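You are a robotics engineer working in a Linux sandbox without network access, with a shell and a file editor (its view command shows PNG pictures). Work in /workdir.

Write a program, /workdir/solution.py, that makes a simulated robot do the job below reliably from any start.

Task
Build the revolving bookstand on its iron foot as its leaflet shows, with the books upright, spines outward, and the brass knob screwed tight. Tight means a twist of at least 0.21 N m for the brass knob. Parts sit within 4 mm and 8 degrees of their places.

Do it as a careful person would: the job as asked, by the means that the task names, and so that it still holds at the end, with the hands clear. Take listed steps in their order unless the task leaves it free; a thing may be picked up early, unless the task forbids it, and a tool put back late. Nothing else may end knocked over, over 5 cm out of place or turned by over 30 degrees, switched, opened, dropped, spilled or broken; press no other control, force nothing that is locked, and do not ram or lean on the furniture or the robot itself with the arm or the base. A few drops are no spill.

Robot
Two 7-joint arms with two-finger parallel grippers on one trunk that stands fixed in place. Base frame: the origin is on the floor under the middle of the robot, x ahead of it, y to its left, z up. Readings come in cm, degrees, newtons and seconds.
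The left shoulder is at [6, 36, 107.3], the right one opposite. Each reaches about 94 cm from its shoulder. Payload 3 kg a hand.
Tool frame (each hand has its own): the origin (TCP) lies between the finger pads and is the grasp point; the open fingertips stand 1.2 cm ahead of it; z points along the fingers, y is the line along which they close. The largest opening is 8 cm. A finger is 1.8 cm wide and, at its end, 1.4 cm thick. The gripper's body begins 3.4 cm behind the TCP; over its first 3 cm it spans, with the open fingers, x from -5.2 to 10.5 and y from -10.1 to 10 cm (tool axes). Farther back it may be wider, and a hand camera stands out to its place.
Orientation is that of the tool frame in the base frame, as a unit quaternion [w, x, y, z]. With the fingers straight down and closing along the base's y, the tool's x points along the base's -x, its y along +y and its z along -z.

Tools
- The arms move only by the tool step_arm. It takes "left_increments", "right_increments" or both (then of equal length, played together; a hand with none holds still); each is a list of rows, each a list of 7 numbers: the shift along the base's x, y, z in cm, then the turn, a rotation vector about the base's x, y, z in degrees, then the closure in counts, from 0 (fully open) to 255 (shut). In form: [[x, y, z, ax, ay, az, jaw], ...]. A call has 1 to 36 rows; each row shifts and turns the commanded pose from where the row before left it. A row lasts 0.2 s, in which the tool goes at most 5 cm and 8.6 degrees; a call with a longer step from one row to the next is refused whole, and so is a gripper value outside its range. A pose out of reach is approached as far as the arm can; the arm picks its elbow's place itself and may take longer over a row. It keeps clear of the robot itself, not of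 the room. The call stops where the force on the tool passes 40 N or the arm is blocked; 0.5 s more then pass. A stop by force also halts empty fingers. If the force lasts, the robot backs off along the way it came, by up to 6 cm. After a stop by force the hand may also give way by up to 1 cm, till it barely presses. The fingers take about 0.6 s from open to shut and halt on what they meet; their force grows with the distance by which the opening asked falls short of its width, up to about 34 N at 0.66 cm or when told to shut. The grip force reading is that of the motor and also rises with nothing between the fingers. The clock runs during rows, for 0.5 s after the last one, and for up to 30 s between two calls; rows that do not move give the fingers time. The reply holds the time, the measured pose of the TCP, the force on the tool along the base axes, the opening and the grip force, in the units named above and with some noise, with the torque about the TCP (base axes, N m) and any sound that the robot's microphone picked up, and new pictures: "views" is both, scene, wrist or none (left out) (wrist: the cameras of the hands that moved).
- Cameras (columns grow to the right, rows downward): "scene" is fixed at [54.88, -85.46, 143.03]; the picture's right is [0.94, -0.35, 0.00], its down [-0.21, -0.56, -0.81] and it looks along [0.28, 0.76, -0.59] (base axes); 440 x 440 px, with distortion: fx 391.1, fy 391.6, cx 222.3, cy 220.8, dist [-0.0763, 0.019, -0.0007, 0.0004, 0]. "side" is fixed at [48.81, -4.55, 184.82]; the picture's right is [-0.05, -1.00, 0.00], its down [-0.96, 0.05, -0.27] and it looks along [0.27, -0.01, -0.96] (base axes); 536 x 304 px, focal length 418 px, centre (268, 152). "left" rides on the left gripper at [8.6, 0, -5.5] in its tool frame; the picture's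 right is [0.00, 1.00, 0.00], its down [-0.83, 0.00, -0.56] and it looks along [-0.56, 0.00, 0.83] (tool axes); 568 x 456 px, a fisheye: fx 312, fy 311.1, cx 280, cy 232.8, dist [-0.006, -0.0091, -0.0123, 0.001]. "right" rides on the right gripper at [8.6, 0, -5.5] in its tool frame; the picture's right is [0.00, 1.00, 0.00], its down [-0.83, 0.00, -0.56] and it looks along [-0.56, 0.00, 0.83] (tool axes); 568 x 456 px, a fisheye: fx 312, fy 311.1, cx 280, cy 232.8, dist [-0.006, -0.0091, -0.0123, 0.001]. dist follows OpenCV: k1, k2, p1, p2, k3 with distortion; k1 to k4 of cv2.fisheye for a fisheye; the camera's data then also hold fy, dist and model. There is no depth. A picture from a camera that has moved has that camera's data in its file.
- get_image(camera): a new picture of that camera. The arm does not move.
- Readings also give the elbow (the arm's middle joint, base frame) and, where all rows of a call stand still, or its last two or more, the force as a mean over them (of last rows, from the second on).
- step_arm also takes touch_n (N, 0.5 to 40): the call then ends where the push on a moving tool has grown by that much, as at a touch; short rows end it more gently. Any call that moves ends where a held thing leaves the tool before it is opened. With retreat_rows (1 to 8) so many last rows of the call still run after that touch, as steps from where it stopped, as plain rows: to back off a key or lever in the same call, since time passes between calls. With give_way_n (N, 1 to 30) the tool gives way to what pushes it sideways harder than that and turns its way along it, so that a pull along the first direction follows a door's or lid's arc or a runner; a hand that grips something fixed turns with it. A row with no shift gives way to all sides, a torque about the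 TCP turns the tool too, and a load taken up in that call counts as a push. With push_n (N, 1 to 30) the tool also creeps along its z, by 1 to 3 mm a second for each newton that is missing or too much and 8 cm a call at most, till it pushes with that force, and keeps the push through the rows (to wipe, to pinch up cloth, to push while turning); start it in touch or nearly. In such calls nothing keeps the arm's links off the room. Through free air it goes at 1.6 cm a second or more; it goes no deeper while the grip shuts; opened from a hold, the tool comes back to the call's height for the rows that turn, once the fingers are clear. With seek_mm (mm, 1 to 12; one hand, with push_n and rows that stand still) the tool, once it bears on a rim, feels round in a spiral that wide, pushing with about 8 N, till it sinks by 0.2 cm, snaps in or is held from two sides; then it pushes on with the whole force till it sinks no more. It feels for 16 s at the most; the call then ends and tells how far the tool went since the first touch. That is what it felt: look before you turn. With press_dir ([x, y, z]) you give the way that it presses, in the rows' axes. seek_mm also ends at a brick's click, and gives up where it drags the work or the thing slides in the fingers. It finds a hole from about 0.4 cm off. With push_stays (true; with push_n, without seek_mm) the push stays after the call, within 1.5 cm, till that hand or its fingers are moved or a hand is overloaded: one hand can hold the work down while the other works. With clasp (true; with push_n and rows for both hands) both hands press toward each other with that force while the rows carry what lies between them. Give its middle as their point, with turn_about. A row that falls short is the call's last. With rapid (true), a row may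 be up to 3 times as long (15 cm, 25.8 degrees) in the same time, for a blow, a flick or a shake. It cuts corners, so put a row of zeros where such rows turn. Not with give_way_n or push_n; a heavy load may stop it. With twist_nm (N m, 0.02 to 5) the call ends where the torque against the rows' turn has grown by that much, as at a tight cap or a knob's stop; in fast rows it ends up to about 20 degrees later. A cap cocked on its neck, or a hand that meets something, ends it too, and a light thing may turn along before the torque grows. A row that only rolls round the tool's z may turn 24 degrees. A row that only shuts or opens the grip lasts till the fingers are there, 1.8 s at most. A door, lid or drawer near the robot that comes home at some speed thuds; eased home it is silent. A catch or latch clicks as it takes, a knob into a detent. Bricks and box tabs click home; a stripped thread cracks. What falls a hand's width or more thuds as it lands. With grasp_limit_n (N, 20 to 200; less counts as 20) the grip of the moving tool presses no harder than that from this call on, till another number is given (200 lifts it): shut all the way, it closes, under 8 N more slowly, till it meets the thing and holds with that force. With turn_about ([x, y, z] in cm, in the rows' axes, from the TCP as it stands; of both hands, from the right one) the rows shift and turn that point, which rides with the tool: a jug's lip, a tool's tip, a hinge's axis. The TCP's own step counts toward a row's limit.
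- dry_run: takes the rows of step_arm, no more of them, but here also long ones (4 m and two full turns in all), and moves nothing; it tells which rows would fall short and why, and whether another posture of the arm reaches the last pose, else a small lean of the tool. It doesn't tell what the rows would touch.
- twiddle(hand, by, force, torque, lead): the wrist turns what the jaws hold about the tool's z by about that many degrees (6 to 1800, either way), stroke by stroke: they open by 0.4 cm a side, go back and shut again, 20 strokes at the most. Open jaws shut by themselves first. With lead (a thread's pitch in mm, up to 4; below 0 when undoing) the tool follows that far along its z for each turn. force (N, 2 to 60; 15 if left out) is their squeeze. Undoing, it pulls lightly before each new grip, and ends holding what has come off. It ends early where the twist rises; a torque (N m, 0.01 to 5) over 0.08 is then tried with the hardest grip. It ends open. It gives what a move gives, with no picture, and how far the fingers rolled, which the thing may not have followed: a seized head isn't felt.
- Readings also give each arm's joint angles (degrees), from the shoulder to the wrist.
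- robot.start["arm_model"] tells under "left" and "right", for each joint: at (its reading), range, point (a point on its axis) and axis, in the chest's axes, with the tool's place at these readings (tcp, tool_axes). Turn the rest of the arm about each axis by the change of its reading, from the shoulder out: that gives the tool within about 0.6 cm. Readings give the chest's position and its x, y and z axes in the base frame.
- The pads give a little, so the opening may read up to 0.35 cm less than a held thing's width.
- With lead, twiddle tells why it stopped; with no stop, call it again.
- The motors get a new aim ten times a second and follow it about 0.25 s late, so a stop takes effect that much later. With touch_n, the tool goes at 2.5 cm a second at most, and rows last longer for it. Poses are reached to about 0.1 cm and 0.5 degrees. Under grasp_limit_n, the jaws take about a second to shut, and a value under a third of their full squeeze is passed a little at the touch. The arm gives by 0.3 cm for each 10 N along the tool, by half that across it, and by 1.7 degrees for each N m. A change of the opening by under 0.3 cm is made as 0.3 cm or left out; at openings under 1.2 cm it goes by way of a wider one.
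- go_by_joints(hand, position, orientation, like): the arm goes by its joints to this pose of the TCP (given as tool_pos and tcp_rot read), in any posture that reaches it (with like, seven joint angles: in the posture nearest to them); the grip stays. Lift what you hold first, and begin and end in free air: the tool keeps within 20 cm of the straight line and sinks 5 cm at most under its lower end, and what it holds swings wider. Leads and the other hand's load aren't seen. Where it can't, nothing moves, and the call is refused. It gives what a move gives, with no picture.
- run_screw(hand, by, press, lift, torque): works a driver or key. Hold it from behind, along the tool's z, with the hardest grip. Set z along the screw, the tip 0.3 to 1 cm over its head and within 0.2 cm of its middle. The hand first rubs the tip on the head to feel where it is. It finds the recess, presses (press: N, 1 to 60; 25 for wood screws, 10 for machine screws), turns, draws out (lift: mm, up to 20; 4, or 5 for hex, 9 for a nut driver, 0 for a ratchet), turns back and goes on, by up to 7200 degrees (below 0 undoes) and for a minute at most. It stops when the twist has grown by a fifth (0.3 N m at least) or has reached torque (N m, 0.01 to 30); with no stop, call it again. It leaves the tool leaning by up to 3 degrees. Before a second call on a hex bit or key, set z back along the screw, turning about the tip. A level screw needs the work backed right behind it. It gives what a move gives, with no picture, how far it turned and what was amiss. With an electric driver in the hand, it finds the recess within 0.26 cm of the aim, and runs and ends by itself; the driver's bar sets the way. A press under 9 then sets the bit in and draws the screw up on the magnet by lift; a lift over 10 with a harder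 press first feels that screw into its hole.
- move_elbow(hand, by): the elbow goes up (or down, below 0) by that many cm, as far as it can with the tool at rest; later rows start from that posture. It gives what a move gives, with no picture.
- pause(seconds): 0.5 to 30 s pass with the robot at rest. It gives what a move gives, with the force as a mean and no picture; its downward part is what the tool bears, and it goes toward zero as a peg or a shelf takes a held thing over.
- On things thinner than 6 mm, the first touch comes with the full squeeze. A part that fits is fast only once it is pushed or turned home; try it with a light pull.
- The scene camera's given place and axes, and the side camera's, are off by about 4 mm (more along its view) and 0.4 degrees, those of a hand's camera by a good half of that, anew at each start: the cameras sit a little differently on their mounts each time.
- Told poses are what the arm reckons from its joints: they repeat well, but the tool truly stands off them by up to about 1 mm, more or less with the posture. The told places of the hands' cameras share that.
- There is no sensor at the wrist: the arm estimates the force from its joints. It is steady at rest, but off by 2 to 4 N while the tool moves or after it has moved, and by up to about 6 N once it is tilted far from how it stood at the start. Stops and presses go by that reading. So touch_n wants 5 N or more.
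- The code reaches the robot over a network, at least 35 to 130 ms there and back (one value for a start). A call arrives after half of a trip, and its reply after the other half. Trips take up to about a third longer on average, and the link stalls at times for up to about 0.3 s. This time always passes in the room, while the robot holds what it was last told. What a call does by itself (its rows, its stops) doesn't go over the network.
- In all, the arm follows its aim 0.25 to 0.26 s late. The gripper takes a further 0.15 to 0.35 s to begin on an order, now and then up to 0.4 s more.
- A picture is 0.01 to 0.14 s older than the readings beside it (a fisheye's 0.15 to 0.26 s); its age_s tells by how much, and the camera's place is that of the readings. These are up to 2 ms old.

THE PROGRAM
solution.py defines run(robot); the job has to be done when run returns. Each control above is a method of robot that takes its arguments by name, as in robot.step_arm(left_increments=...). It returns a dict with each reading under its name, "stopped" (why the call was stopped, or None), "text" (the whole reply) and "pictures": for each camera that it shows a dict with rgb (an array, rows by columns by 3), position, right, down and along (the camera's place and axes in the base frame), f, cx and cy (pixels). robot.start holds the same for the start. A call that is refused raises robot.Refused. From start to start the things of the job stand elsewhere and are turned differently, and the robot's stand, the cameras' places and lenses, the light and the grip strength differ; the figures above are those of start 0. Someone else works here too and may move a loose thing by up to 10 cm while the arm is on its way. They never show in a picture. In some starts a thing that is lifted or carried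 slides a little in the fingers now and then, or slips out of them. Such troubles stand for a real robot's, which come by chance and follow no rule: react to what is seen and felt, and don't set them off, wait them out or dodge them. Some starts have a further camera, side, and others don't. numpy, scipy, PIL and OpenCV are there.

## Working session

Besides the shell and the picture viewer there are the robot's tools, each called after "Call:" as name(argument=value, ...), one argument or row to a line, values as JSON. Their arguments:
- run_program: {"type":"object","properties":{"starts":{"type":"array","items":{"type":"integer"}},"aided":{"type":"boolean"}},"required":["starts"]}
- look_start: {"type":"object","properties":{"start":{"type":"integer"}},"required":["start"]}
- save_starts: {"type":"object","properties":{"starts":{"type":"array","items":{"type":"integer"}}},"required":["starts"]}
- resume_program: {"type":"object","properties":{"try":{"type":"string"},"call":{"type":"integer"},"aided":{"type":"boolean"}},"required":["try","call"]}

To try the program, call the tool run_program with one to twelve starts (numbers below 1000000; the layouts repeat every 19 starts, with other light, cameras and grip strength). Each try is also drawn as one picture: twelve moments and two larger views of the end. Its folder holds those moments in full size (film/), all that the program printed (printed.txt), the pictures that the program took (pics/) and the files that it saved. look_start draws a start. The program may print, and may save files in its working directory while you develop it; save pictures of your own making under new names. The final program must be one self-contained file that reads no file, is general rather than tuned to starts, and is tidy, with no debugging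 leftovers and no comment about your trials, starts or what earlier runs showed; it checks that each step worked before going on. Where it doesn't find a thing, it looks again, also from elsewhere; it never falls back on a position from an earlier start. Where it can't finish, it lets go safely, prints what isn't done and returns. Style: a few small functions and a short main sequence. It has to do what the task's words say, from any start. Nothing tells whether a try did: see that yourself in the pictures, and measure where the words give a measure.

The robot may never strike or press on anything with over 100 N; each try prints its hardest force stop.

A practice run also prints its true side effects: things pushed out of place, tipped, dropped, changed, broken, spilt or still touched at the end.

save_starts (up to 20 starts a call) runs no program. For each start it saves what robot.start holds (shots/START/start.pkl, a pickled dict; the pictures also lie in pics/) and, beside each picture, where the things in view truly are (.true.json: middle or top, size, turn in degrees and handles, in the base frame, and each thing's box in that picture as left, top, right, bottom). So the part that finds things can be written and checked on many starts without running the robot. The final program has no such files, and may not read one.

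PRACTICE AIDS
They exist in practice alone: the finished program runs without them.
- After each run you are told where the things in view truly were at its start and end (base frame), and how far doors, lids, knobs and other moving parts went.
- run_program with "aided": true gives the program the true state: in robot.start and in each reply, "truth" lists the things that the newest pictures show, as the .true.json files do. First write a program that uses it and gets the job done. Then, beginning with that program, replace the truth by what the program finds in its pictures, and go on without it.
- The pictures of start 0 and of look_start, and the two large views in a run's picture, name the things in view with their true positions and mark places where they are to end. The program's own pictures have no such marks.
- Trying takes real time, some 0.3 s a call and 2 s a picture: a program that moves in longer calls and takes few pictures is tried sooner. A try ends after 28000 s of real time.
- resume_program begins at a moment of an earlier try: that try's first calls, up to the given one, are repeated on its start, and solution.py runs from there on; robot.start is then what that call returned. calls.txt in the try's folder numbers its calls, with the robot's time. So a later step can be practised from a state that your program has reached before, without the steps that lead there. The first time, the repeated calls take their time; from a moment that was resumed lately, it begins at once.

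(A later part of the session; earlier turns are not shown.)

Call:
run_program(
  starts=[38,39,40,41,42,43,44,45,46,47],
)

```text
start 38: the program ran to its end; ended at 47 s after 27 calls; force stops 0; side effects: none; picture: runs/019_start38/film.png
truly, at the start (base frame, cm): iron foot middle [74.1, -4.2, 77.4], turned -142.0 degrees; turning shelf middle [81.0, 15.0, 81.6], turned -88.0 degrees; divider panel middle [73.5, 29.5, 79.8], turned -90.0 degrees; divider panel middle [77.8, 29.5, 79.8], turned -90.0 degrees; divider panel middle [82.1, 29.5, 79.8], turned -90.0 degrees; divider panel middle [86.4, 29.5, 79.8], turned -90.0 degrees; corner post middle [73.5, -42.0, 80.1], turned -90.0 degrees; corner post middle [77.8, -42.0, 80.1], turned -90.0 degrees; corner post middle [82.1, -42.0, 80.1], turned -90.0 degrees; corner post middle [86.4, -42.0, 80.1], turned -90.0 degrees; red miniature book middle [60.0, 12.1, 78.7], turned 31.0 degrees; red miniature book middle [60.6, -32.8, 78.7], turned -90.0 degrees; blue miniature book middle [72.4, -23.7, 78.7], turned 62.0 degrees; blue miniature book middle [69.0, 25.9, 78.7], turned -13.0 degrees; yellow miniature book middle [57.6, -6.2, 78.7], turned 137.0 degrees; yellow miniature book middle [70.3, -32.3, 78.7], turned -177.0 degrees
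truly, at the end (base frame, cm): iron foot middle [74.1, -4.2, 77.4], turned -142.0 degrees; turning shelf middle [81.0, 15.0, 81.6], turned -88.0 degrees; divider panel middle [73.5, 29.5, 79.8], turned -90.0 degrees; divider panel middle [77.8, 29.5, 79.8], turned -90.0 degrees; divider panel middle [82.1, 29.5, 79.8], turned -90.0 degrees; divider panel middle [86.4, 29.5, 79.8], turned -90.0 degrees; corner post middle [73.5, -42.0, 80.1], turned -90.0 degrees; corner post middle [77.8, -42.0, 80.1], turned -90.0 degrees; corner post middle [82.1, -42.0, 80.1], turned -90.0 degrees; corner post middle [86.4, -42.0, 80.1], turned -90.0 degrees; red miniature book middle [60.0, 12.1, 78.7], turned 31.0 degrees; red miniature book middle [60.6, -32.8, 78.7], turned -90.0 degrees; blue miniature book middle [72.4, -23.7, 78.7], turned 62.0 degrees; blue miniature book middle [69.0, 25.9, 78.7], turned -13.0 degrees; yellow miniature book middle [57.6, -6.2, 78.7], turned 137.0 degrees; yellow miniature book middle [70.3, -32.3, 78.7], turned -177.0 degrees
left [-0.03  0.    0.04 -0.    0.16  0.38] None [ 55.8  73.2 -16.2] -16.1
left [-0.09 -0.04  0.   -0.13  0.17 -0.1 ] None [58.  75.3 12.9] 14.0
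left [-0.06 -0.01  0.03 -0.11  0.05  0.08] None [62.5 76.4 38.1] 40.4
left [-0.11 -0.05  0.   -0.11  0.18  0.14] None [  64.9   49.7 -168.4] -155.0
left [-0.09 -0.02  0.04 -0.13 -0.17  0.1 ] None [  59.8   43.3 -163.5] -151.0
left [-0.12 -0.01  0.01 -0.27 -0.01  0.01] None [  58.5   43.7 -148. ] -139.3
right [-0.02  0.   -0.07 -0.04  0.05  0.1 ] None [ 55.8  72.4 -21.5] -22.1
right [-0.04  0.03  0.03 -0.11  0.06  0.01] None [56.8 74.5  8.3] 8.6
right [-0.03  0.05 -0.06  0.14 -0.07  0.26] None [60.2 74.5 33.2] 34.6
right [-0.07  0.02 -0.05  0.09  0.06  0.08] None [  62.6   46.2 -173.7] -160.3
right [-0.15  0.02 -0.04  0.36 -0.06 -0.07] None [  58.6   41.7 -169.7] -158.3
right [-0.11  0.03 -0.04  0.28  0.11  0.09] None [  58.6   43.2 -154.3] -146.5

start 39: the program ran to its end; ended at 47 s after 27 calls; force stops 0; side effects: none; picture: runs/019_start39/film.png
truly, at the start (base frame, cm): iron foot middle [80.8, -5.0, 77.4], turned 101.0 degrees; turning shelf middle [82.9, 13.8, 81.6], turned -89.0 degrees; divider panel middle [75.6, 28.4, 79.8], turned -91.0 degrees; divider panel middle [79.9, 28.3, 79.8], turned -91.0 degrees; divider panel middle [84.2, 28.3, 79.8], turned -91.0 degrees; divider panel middle [88.5, 28.2, 79.8], turned -91.0 degrees; corner post middle [74.6, -43.1, 80.1], turned -91.0 degrees; corner post middle [78.9, -43.2, 80.1], turned -91.0 degrees; corner post middle [83.2, -43.2, 80.1], turned -91.0 degrees; corner post middle [87.5, -43.3, 80.1], turned -91.0 degrees; red miniature book middle [59.6, 10.4, 78.7], turned 35.0 degrees; red miniature book middle [66.1, -33.7, 78.7], turned 90.0 degrees; blue miniature book middle [64.9, -21.5, 78.7], turned -91.0 degrees; blue miniature book middle [62.8, 21.6,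 78.7], turned -156.0 degrees; yellow miniature book middle [67.1, 4.1, 78.7], turned 124.0 degrees; yellow miniature book middle [64.5, -42.1, 78.7], turned -126.0 degrees
truly, at the end (base frame, cm): iron foot middle [80.8, -5.0, 77.4], turned 101.0 degrees; turning shelf middle [82.9, 13.8, 81.6], turned -89.0 degrees; divider panel middle [75.6, 28.4, 79.8], turned -91.0 degrees; divider panel middle [79.9, 28.3, 79.8], turned -91.0 degrees; divider panel middle [84.2, 28.3, 79.8], turned -91.0 degrees; divider panel middle [88.5, 28.2, 79.8], turned -91.0 degrees; corner post middle [74.6, -43.1, 80.1], turned -91.0 degrees; corner post middle [78.9, -43.2, 80.1], turned -91.0 degrees; corner post middle [83.2, -43.2, 80.1], turned -91.0 degrees; corner post middle [87.5, -43.3, 80.1], turned -91.0 degrees; red miniature book middle [59.6, 10.4, 78.7], turned 35.0 degrees; red miniature book middle [66.1, -33.7, 78.7], turned 90.0 degrees; blue miniature book middle [64.9, -21.5, 78.7], turned -91.0 degrees; blue miniature book middle [62.8, 21.6, 78.7], turned -156.0 degrees; yellow miniature book middle [67.1, 4.1, 78.7], turned 124.0 degrees; yellow miniature book middle [64.5, -42.1, 78.7], turned -126.0 degrees
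left [ 0.02  0.03 -0.03  0.06  0.05  0.12] None [ 55.8  73.  -16.3] -16.9
left [ 0.06  0.03 -0.07  0.03 -0.18  0.23] None [57.9 74.8 13.2] 13.6
left [ 0.02 -0.03 -0.04  0.07  0.19 -0.18] None [62.6 76.7 38. ] 39.4
left [-0.02  0.02 -0.01 -0.11 -0.05 -0.08] None [  64.8   49.3 -168.7] -156.1
left [-0.01  0.02 -0.09 -0.08 -0.06 -0.24] None [  59.9   43.3 -164. ] -152.4
left [-0.04  0.07 -0.05 -0.01 -0.07 -0.07] None [  58.5   43.6 -148. ] -140.1
right [-0.01  0.02  0.04  0.04  0.18 -0.02] None [ 55.9  72.8 -21.4] -21.5
right [ 0.01 -0.01  0.05  0.03  0.06  0.23] None [56.9 74.6  8. ] 8.9
right [-0.03  0.05 -0.01 -0.02 -0.16  0.04] None [60.2 74.4 33.5] 35.4
right [-0.05 -0.01  0.09 -0.    0.05 -0.05] None [  62.6   46.3 -173.5] -159.6
right [-0.13 -0.01  0.04  0.    0.07  0.  ] None [  58.7   42.1 -169.5] -157.3
right [-0.11  0.    0.04  0.18  0.13 -0.03] None [  58.6   43.3 -154.1] -145.6

start 40: the program ran to its end; ended at 46 s after 27 calls; force stops 0; side effects: none; picture: runs/019_start40/film.png
truly, at the start (base frame, cm): iron foot middle [73.9, -15.4, 77.4], turned -73.0 degrees; turning shelf middle [81.5, 4.8, 81.6], turned 5.0 degrees; divider panel middle [74.7, 23.6, 79.8], turned -91.0 degrees; divider panel middle [79.0, 23.5, 79.8], turned -91.0 degrees; divider panel middle [83.3, 23.5, 79.8], turned -91.0 degrees; divider panel middle [87.6, 23.5, 79.8], turned -91.0 degrees; corner post middle [74.0, -47.9, 80.1], turned -91.0 degrees; corner post middle [78.3, -47.9, 80.1], turned -91.0 degrees; corner post middle [82.6, -48.0, 80.1], turned -91.0 degrees; corner post middle [86.9, -48.0, 80.1], turned -91.0 degrees; red miniature book middle [65.0, 5.1, 78.7], turned -97.0 degrees; red miniature book middle [64.1, -38.3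, 78.7], turned -91.0 degrees; blue miniature book middle [64.2, -26.3, 78.7], turned -91.0 degrees; blue miniature book middle [63.6, -1.4, 78.7], turned 23.0 degrees; yellow miniature book middle [90.3, -14.4, 78.7], turned -13.0 degrees; yellow miniature book middle [61.2, -47.5, 78.7], turned 1.0 degrees
truly, at the end (base frame, cm): iron foot middle [73.9, -15.4, 77.4], turned -73.0 degrees; turning shelf middle [81.5, 4.8, 81.6], turned 5.0 degrees; divider panel middle [74.7, 23.6, 79.8], turned -91.0 degrees; divider panel middle [79.0, 23.5, 79.8], turned -91.0 degrees; divider panel middle [83.3, 23.5, 79.8], turned -91.0 degrees; divider panel middle [87.6, 23.5, 79.8], turned -91.0 degrees; corner post middle [74.0, -47.9, 80.1], turned -91.0 degrees; corner post middle [78.3, -47.9, 80.1], turned -91.0 degrees; corner post middle [82.6, -48.0, 80.1], turned -91.0 degrees; corner post middle [86.9, -48.0, 80.1], turned -91.0 degrees; red miniature book middle [65.0, 5.1, 78.7], turned -97.0 degrees; red miniature book middle [64.1, -38.3, 78.7], turned -91.0 degrees; blue miniature book middle [64.2, -26.3, 78.7], turned -91.0 degrees; blue miniature book middle [63.6, -1.4, 78.7], turned 23.0 degrees; yellow miniature book middle [90.3, -14.4, 78.7], turned -13.0 degrees; yellow miniature book middle [61.2, -47.5, 78.7], turned 1.0 degrees
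left [-0.01 -0.01 -0.07  0.04  0.05 -0.1 ] None [ 55.7  72.9 -16.5] -17.1
left [ 0.02 -0.05 -0.08 -0.13  0.06 -0.1 ] None [58.  75.1 12.9] 13.3
left [ 0.04 -0.03 -0.08 -0.01  0.07 -0.05] None [62.6 76.5 38. ] 39.4
left [-0.05  0.   -0.07  0.    0.05  0.05] None [  64.9   49.5 -168.4] -156.0
left [ 0.01  0.03 -0.05 -0.    0.05 -0.  ] None [  60.    43.6 -163.7] -152.2
left [-0.07 -0.02  0.   -0.09 -0.07 -0.33] None [  58.5   43.6 -148.3] -140.4
right [ 0.02  0.01 -0.01 -0.04 -0.06 -0.12] None [ 55.8  72.4 -21.3] -20.7
right [ 0.01  0.08 -0.03  0.13 -0.05  0.1 ] None [56.8 74.3  8.1] 9.6
right [-0.01  0.03 -0.03 -0.   -0.05  0.05] None [60.2 74.6 33.4] 36.1
right [-0.05  0.05 -0.04  0.08  0.17  0.08] None [  62.6   46.4 -173.7] -158.8
right [-0.07 -0.04  0.03  0.23 -0.17  0.03] None [  58.7   41.7 -169.8] -156.4
right [-0.1   0.04  0.   -0.13 -0.15  0.06] None [  58.5   42.8 -153.8] -144.5

start 41: the program ran to its end; ended at 48 s after 27 calls; force stops 0; side effects: none; picture: runs/019_start41/film.png
truly, at the start (base frame, cm): iron foot middle [82.9, -1.7, 77.4], turned 5.0 degrees; turning shelf middle [81.0, 15.0, 81.6], turned -88.0 degrees; divider panel middle [73.5, 29.5, 79.8], turned -90.0 degrees; divider panel middle [77.8, 29.5, 79.8], turned -90.0 degrees; divider panel middle [82.1, 29.5, 79.8], turned -90.0 degrees; divider panel middle [86.4, 29.5, 79.8], turned -90.0 degrees; corner post middle [73.5, -42.0, 80.1], turned -90.0 degrees; corner post middle [77.8, -42.0, 80.1], turned -90.0 degrees; corner post middle [82.1, -42.0, 80.1], turned -90.0 degrees; corner post middle [86.4, -42.0, 80.1], turned -90.0 degrees; red miniature book middle [60.0, 10.8, 78.7], turned 162.0 degrees; red miniature book middle [70.1, -29.0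, 78.7], turned -180.0 degrees; blue miniature book middle [65.8, -19.3, 78.7], turned 8.0 degrees; blue miniature book middle [66.0, 11.2, 78.7], turned -8.0 degrees; yellow miniature book middle [61.5, 0.5, 78.7], turned -22.0 degrees; yellow miniature book middle [60.2, -32.8, 78.7], turned -14.0 degrees
truly, at the end (base frame, cm): iron foot middle [82.9, -1.7, 77.4], turned 5.0 degrees; turning shelf middle [81.0, 15.0, 81.6], turned -88.0 degrees; divider panel middle [73.5, 29.5, 79.8], turned -90.0 degrees; divider panel middle [77.8, 29.5, 79.8], turned -90.0 degrees; divider panel middle [82.1, 29.5, 79.8], turned -90.0 degrees; divider panel middle [86.4, 29.5, 79.8], turned -90.0 degrees; corner post middle [73.5, -42.0, 80.1], turned -90.0 degrees; corner post middle [77.8, -42.0, 80.1], turned -90.0 degrees; corner post middle [82.1, -42.0, 80.1], turned -90.0 degrees; corner post middle [86.4, -42.0, 80.1], turned -90.0 degrees; red miniature book middle [60.0, 10.8, 78.7], turned 162.0 degrees; red miniature book middle [70.1, -29.0, 78.7], turned -180.0 degrees; blue miniature book middle [65.8, -19.3, 78.7], turned 8.0 degrees; blue miniature book middle [66.0, 11.2, 78.7], turned -8.0 degrees; yellow miniature book middle [61.5, 0.5, 78.7], turned -22.0 degrees; yellow miniature book middle [60.2, -32.8, 78.7], turned -14.0 degrees
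left [-0.03  0.01 -0.02 -0.06  0.07  0.02] None [ 55.7  73.  -16.5] -16.7
left [ 0.02  0.   -0.05  0.23 -0.05 -0.03] None [58.  75.1 13.2] 13.7
left [-0.05 -0.02  0.    0.09  0.08 -0.18] None [62.6 76.6 38. ] 39.7
left [-0.08 -0.07  0.03  0.15  0.14 -0.05] None [  64.9   49.9 -168.4] -155.7
left [-0.11  0.03 -0.03 -0.1   0.07 -0.13] None [  59.9   43.5 -163.9] -151.9
left [-0.11  0.02 -0.04  0.02 -0.18 -0.08] None [  58.5   43.4 -147.8] -139.7
right [ 0.01 -0.03  0.01 -0.13 -0.21 -0.12] None [ 55.7  72.2 -21.2] -21.6
right [ 0.01 -0.02  0.08 -0.08  0.06  0.24] None [56.9 74.7  8.1] 8.5
right [-0.02  0.    0.1   0.03  0.06  0.16] None [60.3 74.9 33.3] 34.9
right [-0.1  -0.05  0.   -0.1   0.03 -0.17] None [  62.5   46.2 -173.2] -159.8
right [-0.09 -0.04  0.07  0.08 -0.06  0.24] None [  58.7   41.9 -170. ] -158.2
right [-0.06 -0.06  0.08  0.14  0.02  0.08] None [  58.7   43.2 -154.2] -146.0

start 42: the program ran to its end; ended at 47 s after 27 calls; force stops 0; side effects: none; picture: runs/019_start42/film.png
truly, at the start (base frame, cm): iron foot middle [78.0, -12.6, 77.4], turned -91.0 degrees; turning shelf middle [82.0, 8.8, 81.6], turned -89.0 degrees; divider panel middle [74.8, 23.4, 79.8], turned -91.0 degrees; divider panel middle [79.1, 23.3, 79.8], turned -91.0 degrees; divider panel middle [83.4, 23.2, 79.8], turned -91.0 degrees; divider panel middle [87.7, 23.2, 79.8], turned -91.0 degrees; corner post middle [73.3, -48.1, 80.1], turned -91.0 degrees; corner post middle [77.6, -48.1, 80.1], turned -91.0 degrees; corner post middle [81.9, -48.2, 80.1], turned -91.0 degrees; corner post middle [86.2, -48.3, 80.1], turned -91.0 degrees; red miniature book middle [61.8, 6.4, 78.7], turned 118.0 degrees; red miniature book middle [61.8, -46.8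, 78.7], turned -95.0 degrees; blue miniature book middle [64.6, -27.9, 78.7], turned 88.0 degrees; blue miniature book middle [65.5, -10.8, 78.7], turned -25.0 degrees; yellow miniature book middle [72.3, -2.0, 78.7], turned -99.0 degrees; yellow miniature book middle [68.8, -44.4, 78.7], turned -18.0 degrees
truly, at the end (base frame, cm): iron foot middle [78.0, -12.6, 77.4], turned -91.0 degrees; turning shelf middle [82.0, 8.8, 81.6], turned -89.0 degrees; divider panel middle [74.8, 23.4, 79.8], turned -91.0 degrees; divider panel middle [79.1, 23.3, 79.8], turned -91.0 degrees; divider panel middle [83.4, 23.2, 79.8], turned -91.0 degrees; divider panel middle [87.7, 23.2, 79.8], turned -91.0 degrees; corner post middle [73.3, -48.1, 80.1], turned -91.0 degrees; corner post middle [77.6, -48.1, 80.1], turned -91.0 degrees; corner post middle [81.9, -48.2, 80.1], turned -91.0 degrees; corner post middle [86.2, -48.3, 80.1], turned -91.0 degrees; red miniature book middle [61.8, 6.4, 78.7], turned 118.0 degrees; red miniature book middle [61.8, -46.8, 78.7], turned -95.0 degrees; blue miniature book middle [64.6, -27.9, 78.7], turned 88.0 degrees; blue miniature book middle [65.5, -10.8, 78.7], turned -25.0 degrees; yellow miniature book middle [72.3, -2.0, 78.7], turned -99.0 degrees; yellow miniature book middle [68.8, -44.4, 78.7], turned -18.0 degrees
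left [ 0.03  0.02 -0.04  0.03 -0.06  0.  ] None [ 55.7  72.8 -16.4] -16.2
left [ 0.02 -0.02  0.03  0.08  0.06 -0.24] None [58.  75.3 12.9] 14.2
left [ 0.03 -0.06 -0.01  0.   -0.05 -0.05] None [62.6 76.4 38.1] 40.5
left [-0.04 -0.02  0.05 -0.03 -0.18  0.05] None [  64.8   49.3 -168.4] -154.8
left [-0.06  0.02  0.02 -0.34 -0.06 -0.04] None [  59.8   43.3 -164. ] -151.1
left [-0.12  0.06  0.05 -0.21 -0.11 -0.21] None [  58.5   43.5 -148.3] -139.2
right [-0.02 -0.03 -0.03 -0.06  0.05 -0.12] None [ 55.8  72.5 -21.3] -21.5
right [-0.01 -0.02  0.01  0.11  0.06 -0.01] None [56.8 74.5  8.1] 8.8
right [-0.02 -0.03 -0.04 -0.12  0.08 -0.05] None [60.2 74.8 33.6] 35.5
right [-0.01 -0.04 -0.03 -0.13  0.03  0.05] None [  62.6   46.3 -173.5] -159.9
right [-0.06 -0.07  0.02  0.13 -0.17 -0.1 ] None [  58.7   41.7 -169.5] -157.4
right [-0.06 -0.07 -0.02 -0.02 -0.18  0.08] None [  58.6   42.7 -154. ] -145.5

start 43: the program ran to its end; ended at 46 s after 27 calls; force stops 0; side effects: none; picture: runs/019_start43/film.png
truly, at the start (base frame, cm): iron foot middle [81.6, -3.9, 77.4], turned -172.0 degrees; turning shelf middle [81.5, 13.8, 81.6], turned -88.0 degrees; divider panel middle [74.0, 28.4, 79.8], turned -90.0 degrees; divider panel middle [78.3, 28.4, 79.8], turned -90.0 degrees; divider panel middle [82.6, 28.3, 79.8], turned -90.0 degrees; divider panel middle [86.9, 28.3, 79.8], turned -90.0 degrees; corner post middle [73.7, -43.1, 80.1], turned -90.0 degrees; corner post middle [78.0, -43.1, 80.1], turned -90.0 degrees; corner post middle [82.3, -43.2, 80.1], turned -90.0 degrees; corner post middle [86.6, -43.2, 80.1], turned -90.0 degrees; red miniature book middle [64.0, 8.2, 78.7], turned 99.0 degrees; red miniature book middle [63.7, -33.6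, 78.7], turned -90.0 degrees; blue miniature book middle [63.8, -21.6, 78.7], turned -90.0 degrees; blue miniature book middle [60.3, 0.9, 78.7], turned 89.0 degrees; yellow miniature book middle [65.7, -6.3, 78.7], turned -69.0 degrees; yellow miniature book middle [60.3, -39.4, 78.7], turned -116.0 degrees
truly, at the end (base frame, cm): iron foot middle [81.6, -3.9, 77.4], turned -172.0 degrees; turning shelf middle [81.5, 13.8, 81.6], turned -88.0 degrees; divider panel middle [74.0, 28.4, 79.8], turned -90.0 degrees; divider panel middle [78.3, 28.4, 79.8], turned -90.0 degrees; divider panel middle [82.6, 28.3, 79.8], turned -90.0 degrees; divider panel middle [86.9, 28.3, 79.8], turned -90.0 degrees; corner post middle [73.7, -43.1, 80.1], turned -90.0 degrees; corner post middle [78.0, -43.1, 80.1], turned -90.0 degrees; corner post middle [82.3, -43.2, 80.1], turned -90.0 degrees; corner post middle [86.6, -43.2, 80.1], turned -90.0 degrees; red miniature book middle [64.0, 8.2, 78.7], turned 99.0 degrees; red miniature book middle [63.7, -33.6, 78.7], turned -90.0 degrees; blue miniature book middle [63.8, -21.6, 78.7], turned -90.0 degrees; blue miniature book middle [60.3, 0.9, 78.7], turned 89.0 degrees; yellow miniature book middle [65.7, -6.3, 78.7], turned -69.0 degrees; yellow miniature book middle [60.3, -39.4, 78.7], turned -116.0 degrees
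left [ 0.01  0.02 -0.02  0.2   0.14  0.11] None [ 55.8  73.2 -16.2] -16.7
left [ 0.   -0.02 -0.03  0.2   0.06 -0.26] None [58.  75.3 13. ] 13.5
left [-0.01  0.02  0.03  0.02 -0.16 -0.04] None [62.5 76.2 38.1] 39.7
left [-0.07 -0.04 -0.01 -0.01 -0.07  0.05] None [  64.8   49.4 -168.4] -155.6
left [-0.05  0.02 -0.01 -0.01 -0.06  0.11] None [  59.9   43.4 -163.5] -151.7
left [-0.06  0.    0.06  0.11 -0.04 -0.06] None [  58.6   43.8 -147.8] -139.7
right [-0.02  0.06 -0.04  0.09  0.07  0.2 ] None [ 55.8  72.5 -21.6] -22.3
right [ 0.03  0.08 -0.02  0.1   0.06 -0.13] None [56.9 74.5  8.3] 8.5
right [-0.01  0.04 -0.04 -0.24 -0.02 -0.04] None [60.3 74.7 33.7] 35.0
right [-0.09  0.05  0.03  0.21  0.19 -0.01] None [  62.6   46.4 -173.6] -160.5
right [-0.12  0.03 -0.02  0.23  0.07  0.03] None [  58.7   42.  -169.7] -158.4
right [-0.07  0.02  0.02  0.02 -0.07 -0.04] None [  58.6   43.  -153.8] -146.3

start 44: the program ran to its end; ended at 49 s after 27 calls; force stops 0; side effects: none; picture: runs/019_start44/film.png
truly, at the start (base frame, cm): iron foot middle [76.3, 0.6, 77.4], turned 55.0 degrees; turning shelf middle [82.5, 19.5, 81.6], turned -88.0 degrees; divider panel middle [75.1, 34.1, 79.8], turned -90.0 degrees; divider panel middle [79.4, 34.0, 79.8], turned -90.0 degrees; divider panel middle [83.7, 34.0, 79.8], turned -90.0 degrees; divider panel middle [88.0, 34.0, 79.8], turned -90.0 degrees; corner post middle [74.6, -37.4, 80.1], turned -90.0 degrees; corner post middle [78.9, -37.5, 80.1], turned -90.0 degrees; corner post middle [83.2, -37.5, 80.1], turned -90.0 degrees; corner post middle [87.5, -37.5, 80.1], turned -90.0 degrees; red miniature book middle [60.2, 3.1, 78.7], turned 37.0 degrees; red miniature book middle [64.7, -27.9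, 78.7], turned -90.0 degrees; blue miniature book middle [60.7, -15.0, 78.7], turned -16.0 degrees; blue miniature book middle [67.4, 31.2, 78.7], turned 133.0 degrees; yellow miniature book middle [60.4, 17.2, 78.7], turned -56.0 degrees; yellow miniature book middle [64.5, -36.8, 78.7], turned -157.0 degrees
truly, at the end (base frame, cm): iron foot middle [76.3, 0.6, 77.4], turned 55.0 degrees; turning shelf middle [82.5, 19.5, 81.6], turned -88.0 degrees; divider panel middle [75.1, 34.1, 79.8], turned -90.0 degrees; divider panel middle [79.4, 34.0, 79.8], turned -90.0 degrees; divider panel middle [83.7, 34.0, 79.8], turned -90.0 degrees; divider panel middle [88.0, 34.0, 79.8], turned -90.0 degrees; corner post middle [74.6, -37.4, 80.1], turned -90.0 degrees; corner post middle [78.9, -37.5, 80.1], turned -90.0 degrees; corner post middle [83.2, -37.5, 80.1], turned -90.0 degrees; corner post middle [87.5, -37.5, 80.1], turned -90.0 degrees; red miniature book middle [60.2, 3.1, 78.7], turned 37.0 degrees; red miniature book middle [64.7, -27.9, 78.7], turned -90.0 degrees; blue miniature book middle [60.7, -15.0, 78.7], turned -16.0 degrees; blue miniature book middle [67.4, 31.2, 78.7], turned 133.0 degrees; yellow miniature book middle [60.4, 17.2, 78.7], turned -56.0 degrees; yellow miniature book middle [64.5, -36.8, 78.7], turned -157.0 degrees
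left [-0.05  0.09 -0.01 -0.23 -0.13 -0.08] None [ 55.6  72.7 -16.8] -17.3
left [ 0.02  0.02  0.07 -0.01 -0.07 -0.11] None [58.  75.2 12.9] 13.4
left [-0.03  0.    0.01  0.21  0.1  -0.08] None [62.6 76.7 38.2] 39.5
left [-0.05  0.04 -0.02  0.15  0.14 -0.05] None [  64.9   49.8 -168.6] -156.1
left [-0.15  0.04 -0.02 -0.01 -0.06  0.11] None [  59.8   43.4 -163.5] -152.0
left [-0.12  0.06  0.03 -0.19  0.24 -0.08] None [  58.6   44.1 -148.3] -140.3
right [ 0.01  0.06  0.02 -0.06  0.03 -0.14] None [ 55.9  72.6 -21.2] -22.2
right [-0.01  0.04 -0.03  0.14  0.17  0.21] None [56.9 74.6  8. ] 7.9
right [0.04 0.01 0.09 0.14 0.16 0.04] None [60.4 75.  33.3] 34.2
right [-0.06 -0.03  0.03 -0.13  0.03  0.05] None [  62.6   46.3 -173.5] -161.1
right [-0.09 -0.03  0.05  0.13 -0.06 -0.1 ] None [  58.7   41.9 -169.5] -158.9
right [-0.06 -0.01  0.03  0.13 -0.09 -0.02] None [  58.6   43.  -154. ] -146.8

start 45: the program ran to its end; ended at 49 s after 27 calls; force stops 0; side effects: none; picture: runs/019_start45/film.png
truly, at the start (base frame, cm): iron foot middle [85.6, -7.8, 77.4], turned -5.0 degrees; turning shelf middle [84.3, 9.2, 81.6], turned 87.0 degrees; divider panel middle [73.5, 29.5, 79.8], turned -90.0 degrees; divider panel middle [77.8, 29.5, 79.8], turned -90.0 degrees; divider panel middle [82.1, 29.5, 79.8], turned -90.0 degrees; divider panel middle [86.4, 29.5, 79.8], turned -90.0 degrees; corner post middle [73.5, -42.0, 80.1], turned -90.0 degrees; corner post middle [77.8, -42.0, 80.1], turned -90.0 degrees; corner post middle [82.1, -42.0, 80.1], turned -90.0 degrees; corner post middle [86.4, -42.0, 80.1], turned -90.0 degrees; red miniature book middle [61.9, -8.8, 78.7], turned 39.0 degrees; red miniature book middle [60.0, -32.2, 78.7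], turned 79.0 degrees; blue miniature book middle [71.5, -20.5, 78.7], turned 6.0 degrees; blue miniature book middle [66.4, 2.6, 78.7], turned -98.0 degrees; yellow miniature book middle [60.8, 10.0, 78.7], turned 136.0 degrees; yellow miniature book middle [80.3, -19.3, 78.7], turned 161.0 degrees
truly, at the end (base frame, cm): iron foot middle [85.6, -7.8, 77.4], turned -5.0 degrees; turning shelf middle [84.3, 9.2, 81.6], turned 87.0 degrees; divider panel middle [73.5, 29.5, 79.8], turned -90.0 degrees; divider panel middle [77.8, 29.5, 79.8], turned -90.0 degrees; divider panel middle [82.1, 29.5, 79.8], turned -90.0 degrees; divider panel middle [86.4, 29.5, 79.8], turned -90.0 degrees; corner post middle [73.5, -42.0, 80.1], turned -90.0 degrees; corner post middle [77.8, -42.0, 80.1], turned -90.0 degrees; corner post middle [82.1, -42.0, 80.1], turned -90.0 degrees; corner post middle [86.4, -42.0, 80.1], turned -90.0 degrees; red miniature book middle [61.9, -8.8, 78.7], turned 39.0 degrees; red miniature book middle [60.0, -32.2, 78.7], turned 79.0 degrees; blue miniature book middle [71.5, -20.5, 78.7], turned 6.0 degrees; blue miniature book middle [66.4, 2.6, 78.7], turned -98.0 degrees; yellow miniature book middle [60.8, 10.0, 78.7], turned 136.0 degrees; yellow miniature book middle [80.3, -19.3, 78.7], turned 161.0 degrees
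left [-0.02 -0.04 -0.05 -0.08  0.07 -0.09] None [ 55.7  73.  -16.6] -17.5
left [-0.02 -0.08 -0.04 -0.13  0.17 -0.1 ] None [58.  75.3 12.9] 12.8
left [ 0.   -0.06  0.03 -0.22  0.04  0.09] None [62.5 76.4 38.1] 38.9
left [-0.1   0.    0.02 -0.03 -0.06  0.16] None [  64.8   49.4 -168.2] -156.4
left [-0.05 -0.04 -0.02 -0.24  0.05  0.08] None [  59.9   43.5 -163.7] -152.9
left [-0.04 -0.09  0.01  0.09 -0.05  0.05] None [  58.6   43.8 -147.6] -140.5
right [ 0.    0.   -0.01  0.11 -0.04  0.2 ] None [ 55.8  72.4 -21.7] -22.4
right [ 0.04  0.   -0.04  0.03  0.17  0.23] None [56.9 74.7  8. ] 8.2
right [ 0.03 -0.01  0.01 -0.05 -0.16 -0.18] None [60.2 74.5 33.7] 34.9
right [-0.08 -0.06 -0.05 -0.02  0.04  0.07] None [  62.5   46.1 -173.6] -160.5
right [-0.11 -0.01 -0.01  0.23  0.05  0.03] None [  58.7   42.  -169.8] -158.4
right [-0.07 -0.04 -0.06  0.14  0.02  0.08] None [  58.6   43.  -154.2] -146.6

start 46: the program ran to its end; ended at 48 s after 27 calls; force stops 0; side effects: none; picture: runs/019_start46/film.png
truly, at the start (base frame, cm): iron foot middle [82.9, -2.7, 77.4], turned 99.0 degrees; turning shelf middle [80.4, 15.3, 81.6], turned -87.0 degrees; divider panel middle [72.7, 29.7, 79.8], turned -89.0 degrees; divider panel middle [77.0, 29.8, 79.8], turned -89.0 degrees; divider panel middle [81.3, 29.9, 79.8], turned -89.0 degrees; divider panel middle [85.6, 29.9, 79.8], turned -89.0 degrees; corner post middle [73.9, -41.8, 80.1], turned -89.0 degrees; corner post middle [78.2, -41.7, 80.1], turned -89.0 degrees; corner post middle [82.5, -41.6, 80.1], turned -89.0 degrees; corner post middle [86.8, -41.6, 80.1], turned -89.0 degrees; red miniature book middle [68.1, 13.9, 78.7], turned -145.0 degrees; red miniature book middle [70.7,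 -33.2, 78.7], turned -117.0 degrees; blue miniature book middle [64.4, -23.0, 78.7], turned -14.0 degrees; blue miniature book middle [65.7, 29.1, 78.7], turned -69.0 degrees; yellow miniature book middle [60.0, -0.6, 78.7], turned 60.0 degrees; yellow miniature book middle [65.6, -40.9, 78.7], turned 52.0 degrees
truly, at the end (base frame, cm): iron foot middle [82.9, -2.7, 77.4], turned 99.0 degrees; turning shelf middle [80.4, 15.3, 81.6], turned -87.0 degrees; divider panel middle [72.7, 29.7, 79.8], turned -89.0 degrees; divider panel middle [77.0, 29.8, 79.8], turned -89.0 degrees; divider panel middle [81.3, 29.9, 79.8], turned -89.0 degrees; divider panel middle [85.6, 29.9, 79.8], turned -89.0 degrees; corner post middle [73.9, -41.8, 80.1], turned -89.0 degrees; corner post middle [78.2, -41.7, 80.1], turned -89.0 degrees; corner post middle [82.5, -41.6, 80.1], turned -89.0 degrees; corner post middle [86.8, -41.6, 80.1], turned -89.0 degrees; red miniature book middle [68.1, 13.9, 78.7], turned -145.0 degrees; red miniature book middle [70.7, -33.2, 78.7], turned -117.0 degrees; blue miniature book middle [64.4, -23.0, 78.7], turned -14.0 degrees; blue miniature book middle [65.7, 29.1, 78.7], turned -69.0 degrees; yellow miniature book middle [60.0, -0.6, 78.7], turned 60.0 degrees; yellow miniature book middle [65.6, -40.9, 78.7], turned 52.0 degrees
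left [-0.03  0.    0.03  0.04 -0.08  0.14] None [ 55.7  72.9 -16.3] -16.8
left [-0.04 -0.02 -0.02 -0.08  0.17  0.24] None [58.  75.3 13.2] 13.5
left [ 0.   -0.03 -0.04  0.28  0.22 -0.32] None [62.7 76.9 38. ] 39.4
left [-0.12 -0.01 -0.04  0.02  0.04 -0.07] None [  64.8   49.5 -168.5] -156.1
left [-0.18 -0.03  0.01 -0.1  -0.17 -0.13] None [  59.7   43.1 -163.7] -152.1
left [-0.16 -0.03 -0.03  0.03 -0.17 -0.19] None [  58.4   43.3 -147.9] -140.2
right [ 0.01  0.02 -0.02  0.24 -0.13  0.19] None [ 55.8  72.3 -21.8] -22.4
right [ 0.    0.06  0.   -0.01  0.17 -0.11] None [56.9 74.6  8.4] 8.5
right [ 0.04  0.   -0.04 -0.23 -0.02  0.08] None [60.3 74.8 33.5] 34.8
right [-0.03 -0.01  0.03 -0.1   0.03 -0.17] None [  62.6   46.3 -173.2] -160.4
right [-0.08 -0.01  0.03  0.24  0.07 -0.08] None [  58.7   42.  -169.7] -158.5
right [-0.11  0.    0.    0.15 -0.1  -0.14] None [  58.6   42.9 -153.9] -146.4

start 47: the program ran to its end; ended at 47 s after 27 calls; force stops 0; side effects: none; picture: runs/019_start47/film.png
truly, at the start (base frame, cm): iron foot middle [77.8, -2.3, 77.4], turned -102.0 degrees; turning shelf middle [81.0, 15.0, 81.6], turned -88.0 degrees; divider panel middle [73.5, 29.5, 79.8], turned -90.0 degrees; divider panel middle [77.8, 29.5, 79.8], turned -90.0 degrees; divider panel middle [82.1, 29.5, 79.8], turned -90.0 degrees; divider panel middle [86.4, 29.5, 79.8], turned -90.0 degrees; corner post middle [73.5, -42.0, 80.1], turned -90.0 degrees; corner post middle [77.8, -42.0, 80.1], turned -90.0 degrees; corner post middle [82.1, -42.0, 80.1], turned -90.0 degrees; corner post middle [86.4, -42.0, 80.1], turned -90.0 degrees; red miniature book middle [58.0, -3.5, 78.7], turned 61.0 degrees; red miniature book middle [65.8,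 -35.2, 78.7], turned 99.0 degrees; blue miniature book middle [72.8, -28.7, 78.7], turned -77.0 degrees; blue miniature book middle [64.2, 27.8, 78.7], turned 114.0 degrees; yellow miniature book middle [66.8, 10.0, 78.7], turned -141.0 degrees; yellow miniature book middle [74.0, -19.5, 78.7], turned 157.0 degrees
truly, at the end (base frame, cm): iron foot middle [77.8, -2.3, 77.4], turned -102.0 degrees; turning shelf middle [81.0, 15.0, 81.6], turned -88.0 degrees; divider panel middle [73.5, 29.5, 79.8], turned -90.0 degrees; divider panel middle [77.8, 29.5, 79.8], turned -90.0 degrees; divider panel middle [82.1, 29.5, 79.8], turned -90.0 degrees; divider panel middle [86.4, 29.5, 79.8], turned -90.0 degrees; corner post middle [73.5, -42.0, 80.1], turned -90.0 degrees; corner post middle [77.8, -42.0, 80.1], turned -90.0 degrees; corner post middle [82.1, -42.0, 80.1], turned -90.0 degrees; corner post middle [86.4, -42.0, 80.1], turned -90.0 degrees; red miniature book middle [58.0, -3.5, 78.7], turned 61.0 degrees; red miniature book middle [65.8, -35.2, 78.7], turned 99.0 degrees; blue miniature book middle [72.8, -28.7, 78.7], turned -77.0 degrees; blue miniature book middle [64.2, 27.8, 78.7], turned 114.0 degrees; yellow miniature book middle [66.8, 10.0, 78.7], turned -141.0 degrees; yellow miniature book middle [74.0, -19.5, 78.7], turned 157.0 degrees
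left [-0.01  0.03 -0.01 -0.15  0.32 -0.07] None [ 55.8  73.3 -16.7] -17.6
left [-0.04  0.    0.01 -0.13  0.06 -0.1 ] None [58.  75.1 12.9] 12.7
left [ 0.03  0.    0.01  0.06 -0.27  0.18] None [62.5 76.1 38.3] 39.1
left [-0.08  0.06  0.02 -0.11  0.18  0.14] None [  64.8   49.7 -168.5] -156.6
left [-0.08  0.03 -0.04 -0.23 -0.06 -0.03] None [  59.8   43.3 -163.8] -153.0
left [-0.11  0.04  0.04 -0.02 -0.07  0.04] None [  58.5   43.7 -147.8] -140.7
right [ 0.    0.06 -0.03 -0.13 -0.08  0.12] None [ 55.7  72.3 -21.4] -22.3
right [0.01 0.01 0.   0.13 0.17 0.1 ] None [56.9 74.6  8. ] 8.1
right [ 0.   -0.01  0.    0.08 -0.17 -0.08] None [60.1 74.4 33.5] 34.6
right [-0.13 -0.04  0.01  0.21  0.19 -0.01] None [  62.5   46.2 -173.7] -160.8
right [-0.09  0.    0.01 -0.   -0.17  0.  ] None [  58.6   41.7 -169.5] -158.5
right [-0.12  0.    0.04 -0.12 -0.04  0.17] None [  58.5   43.  -154. ] -146.5
```

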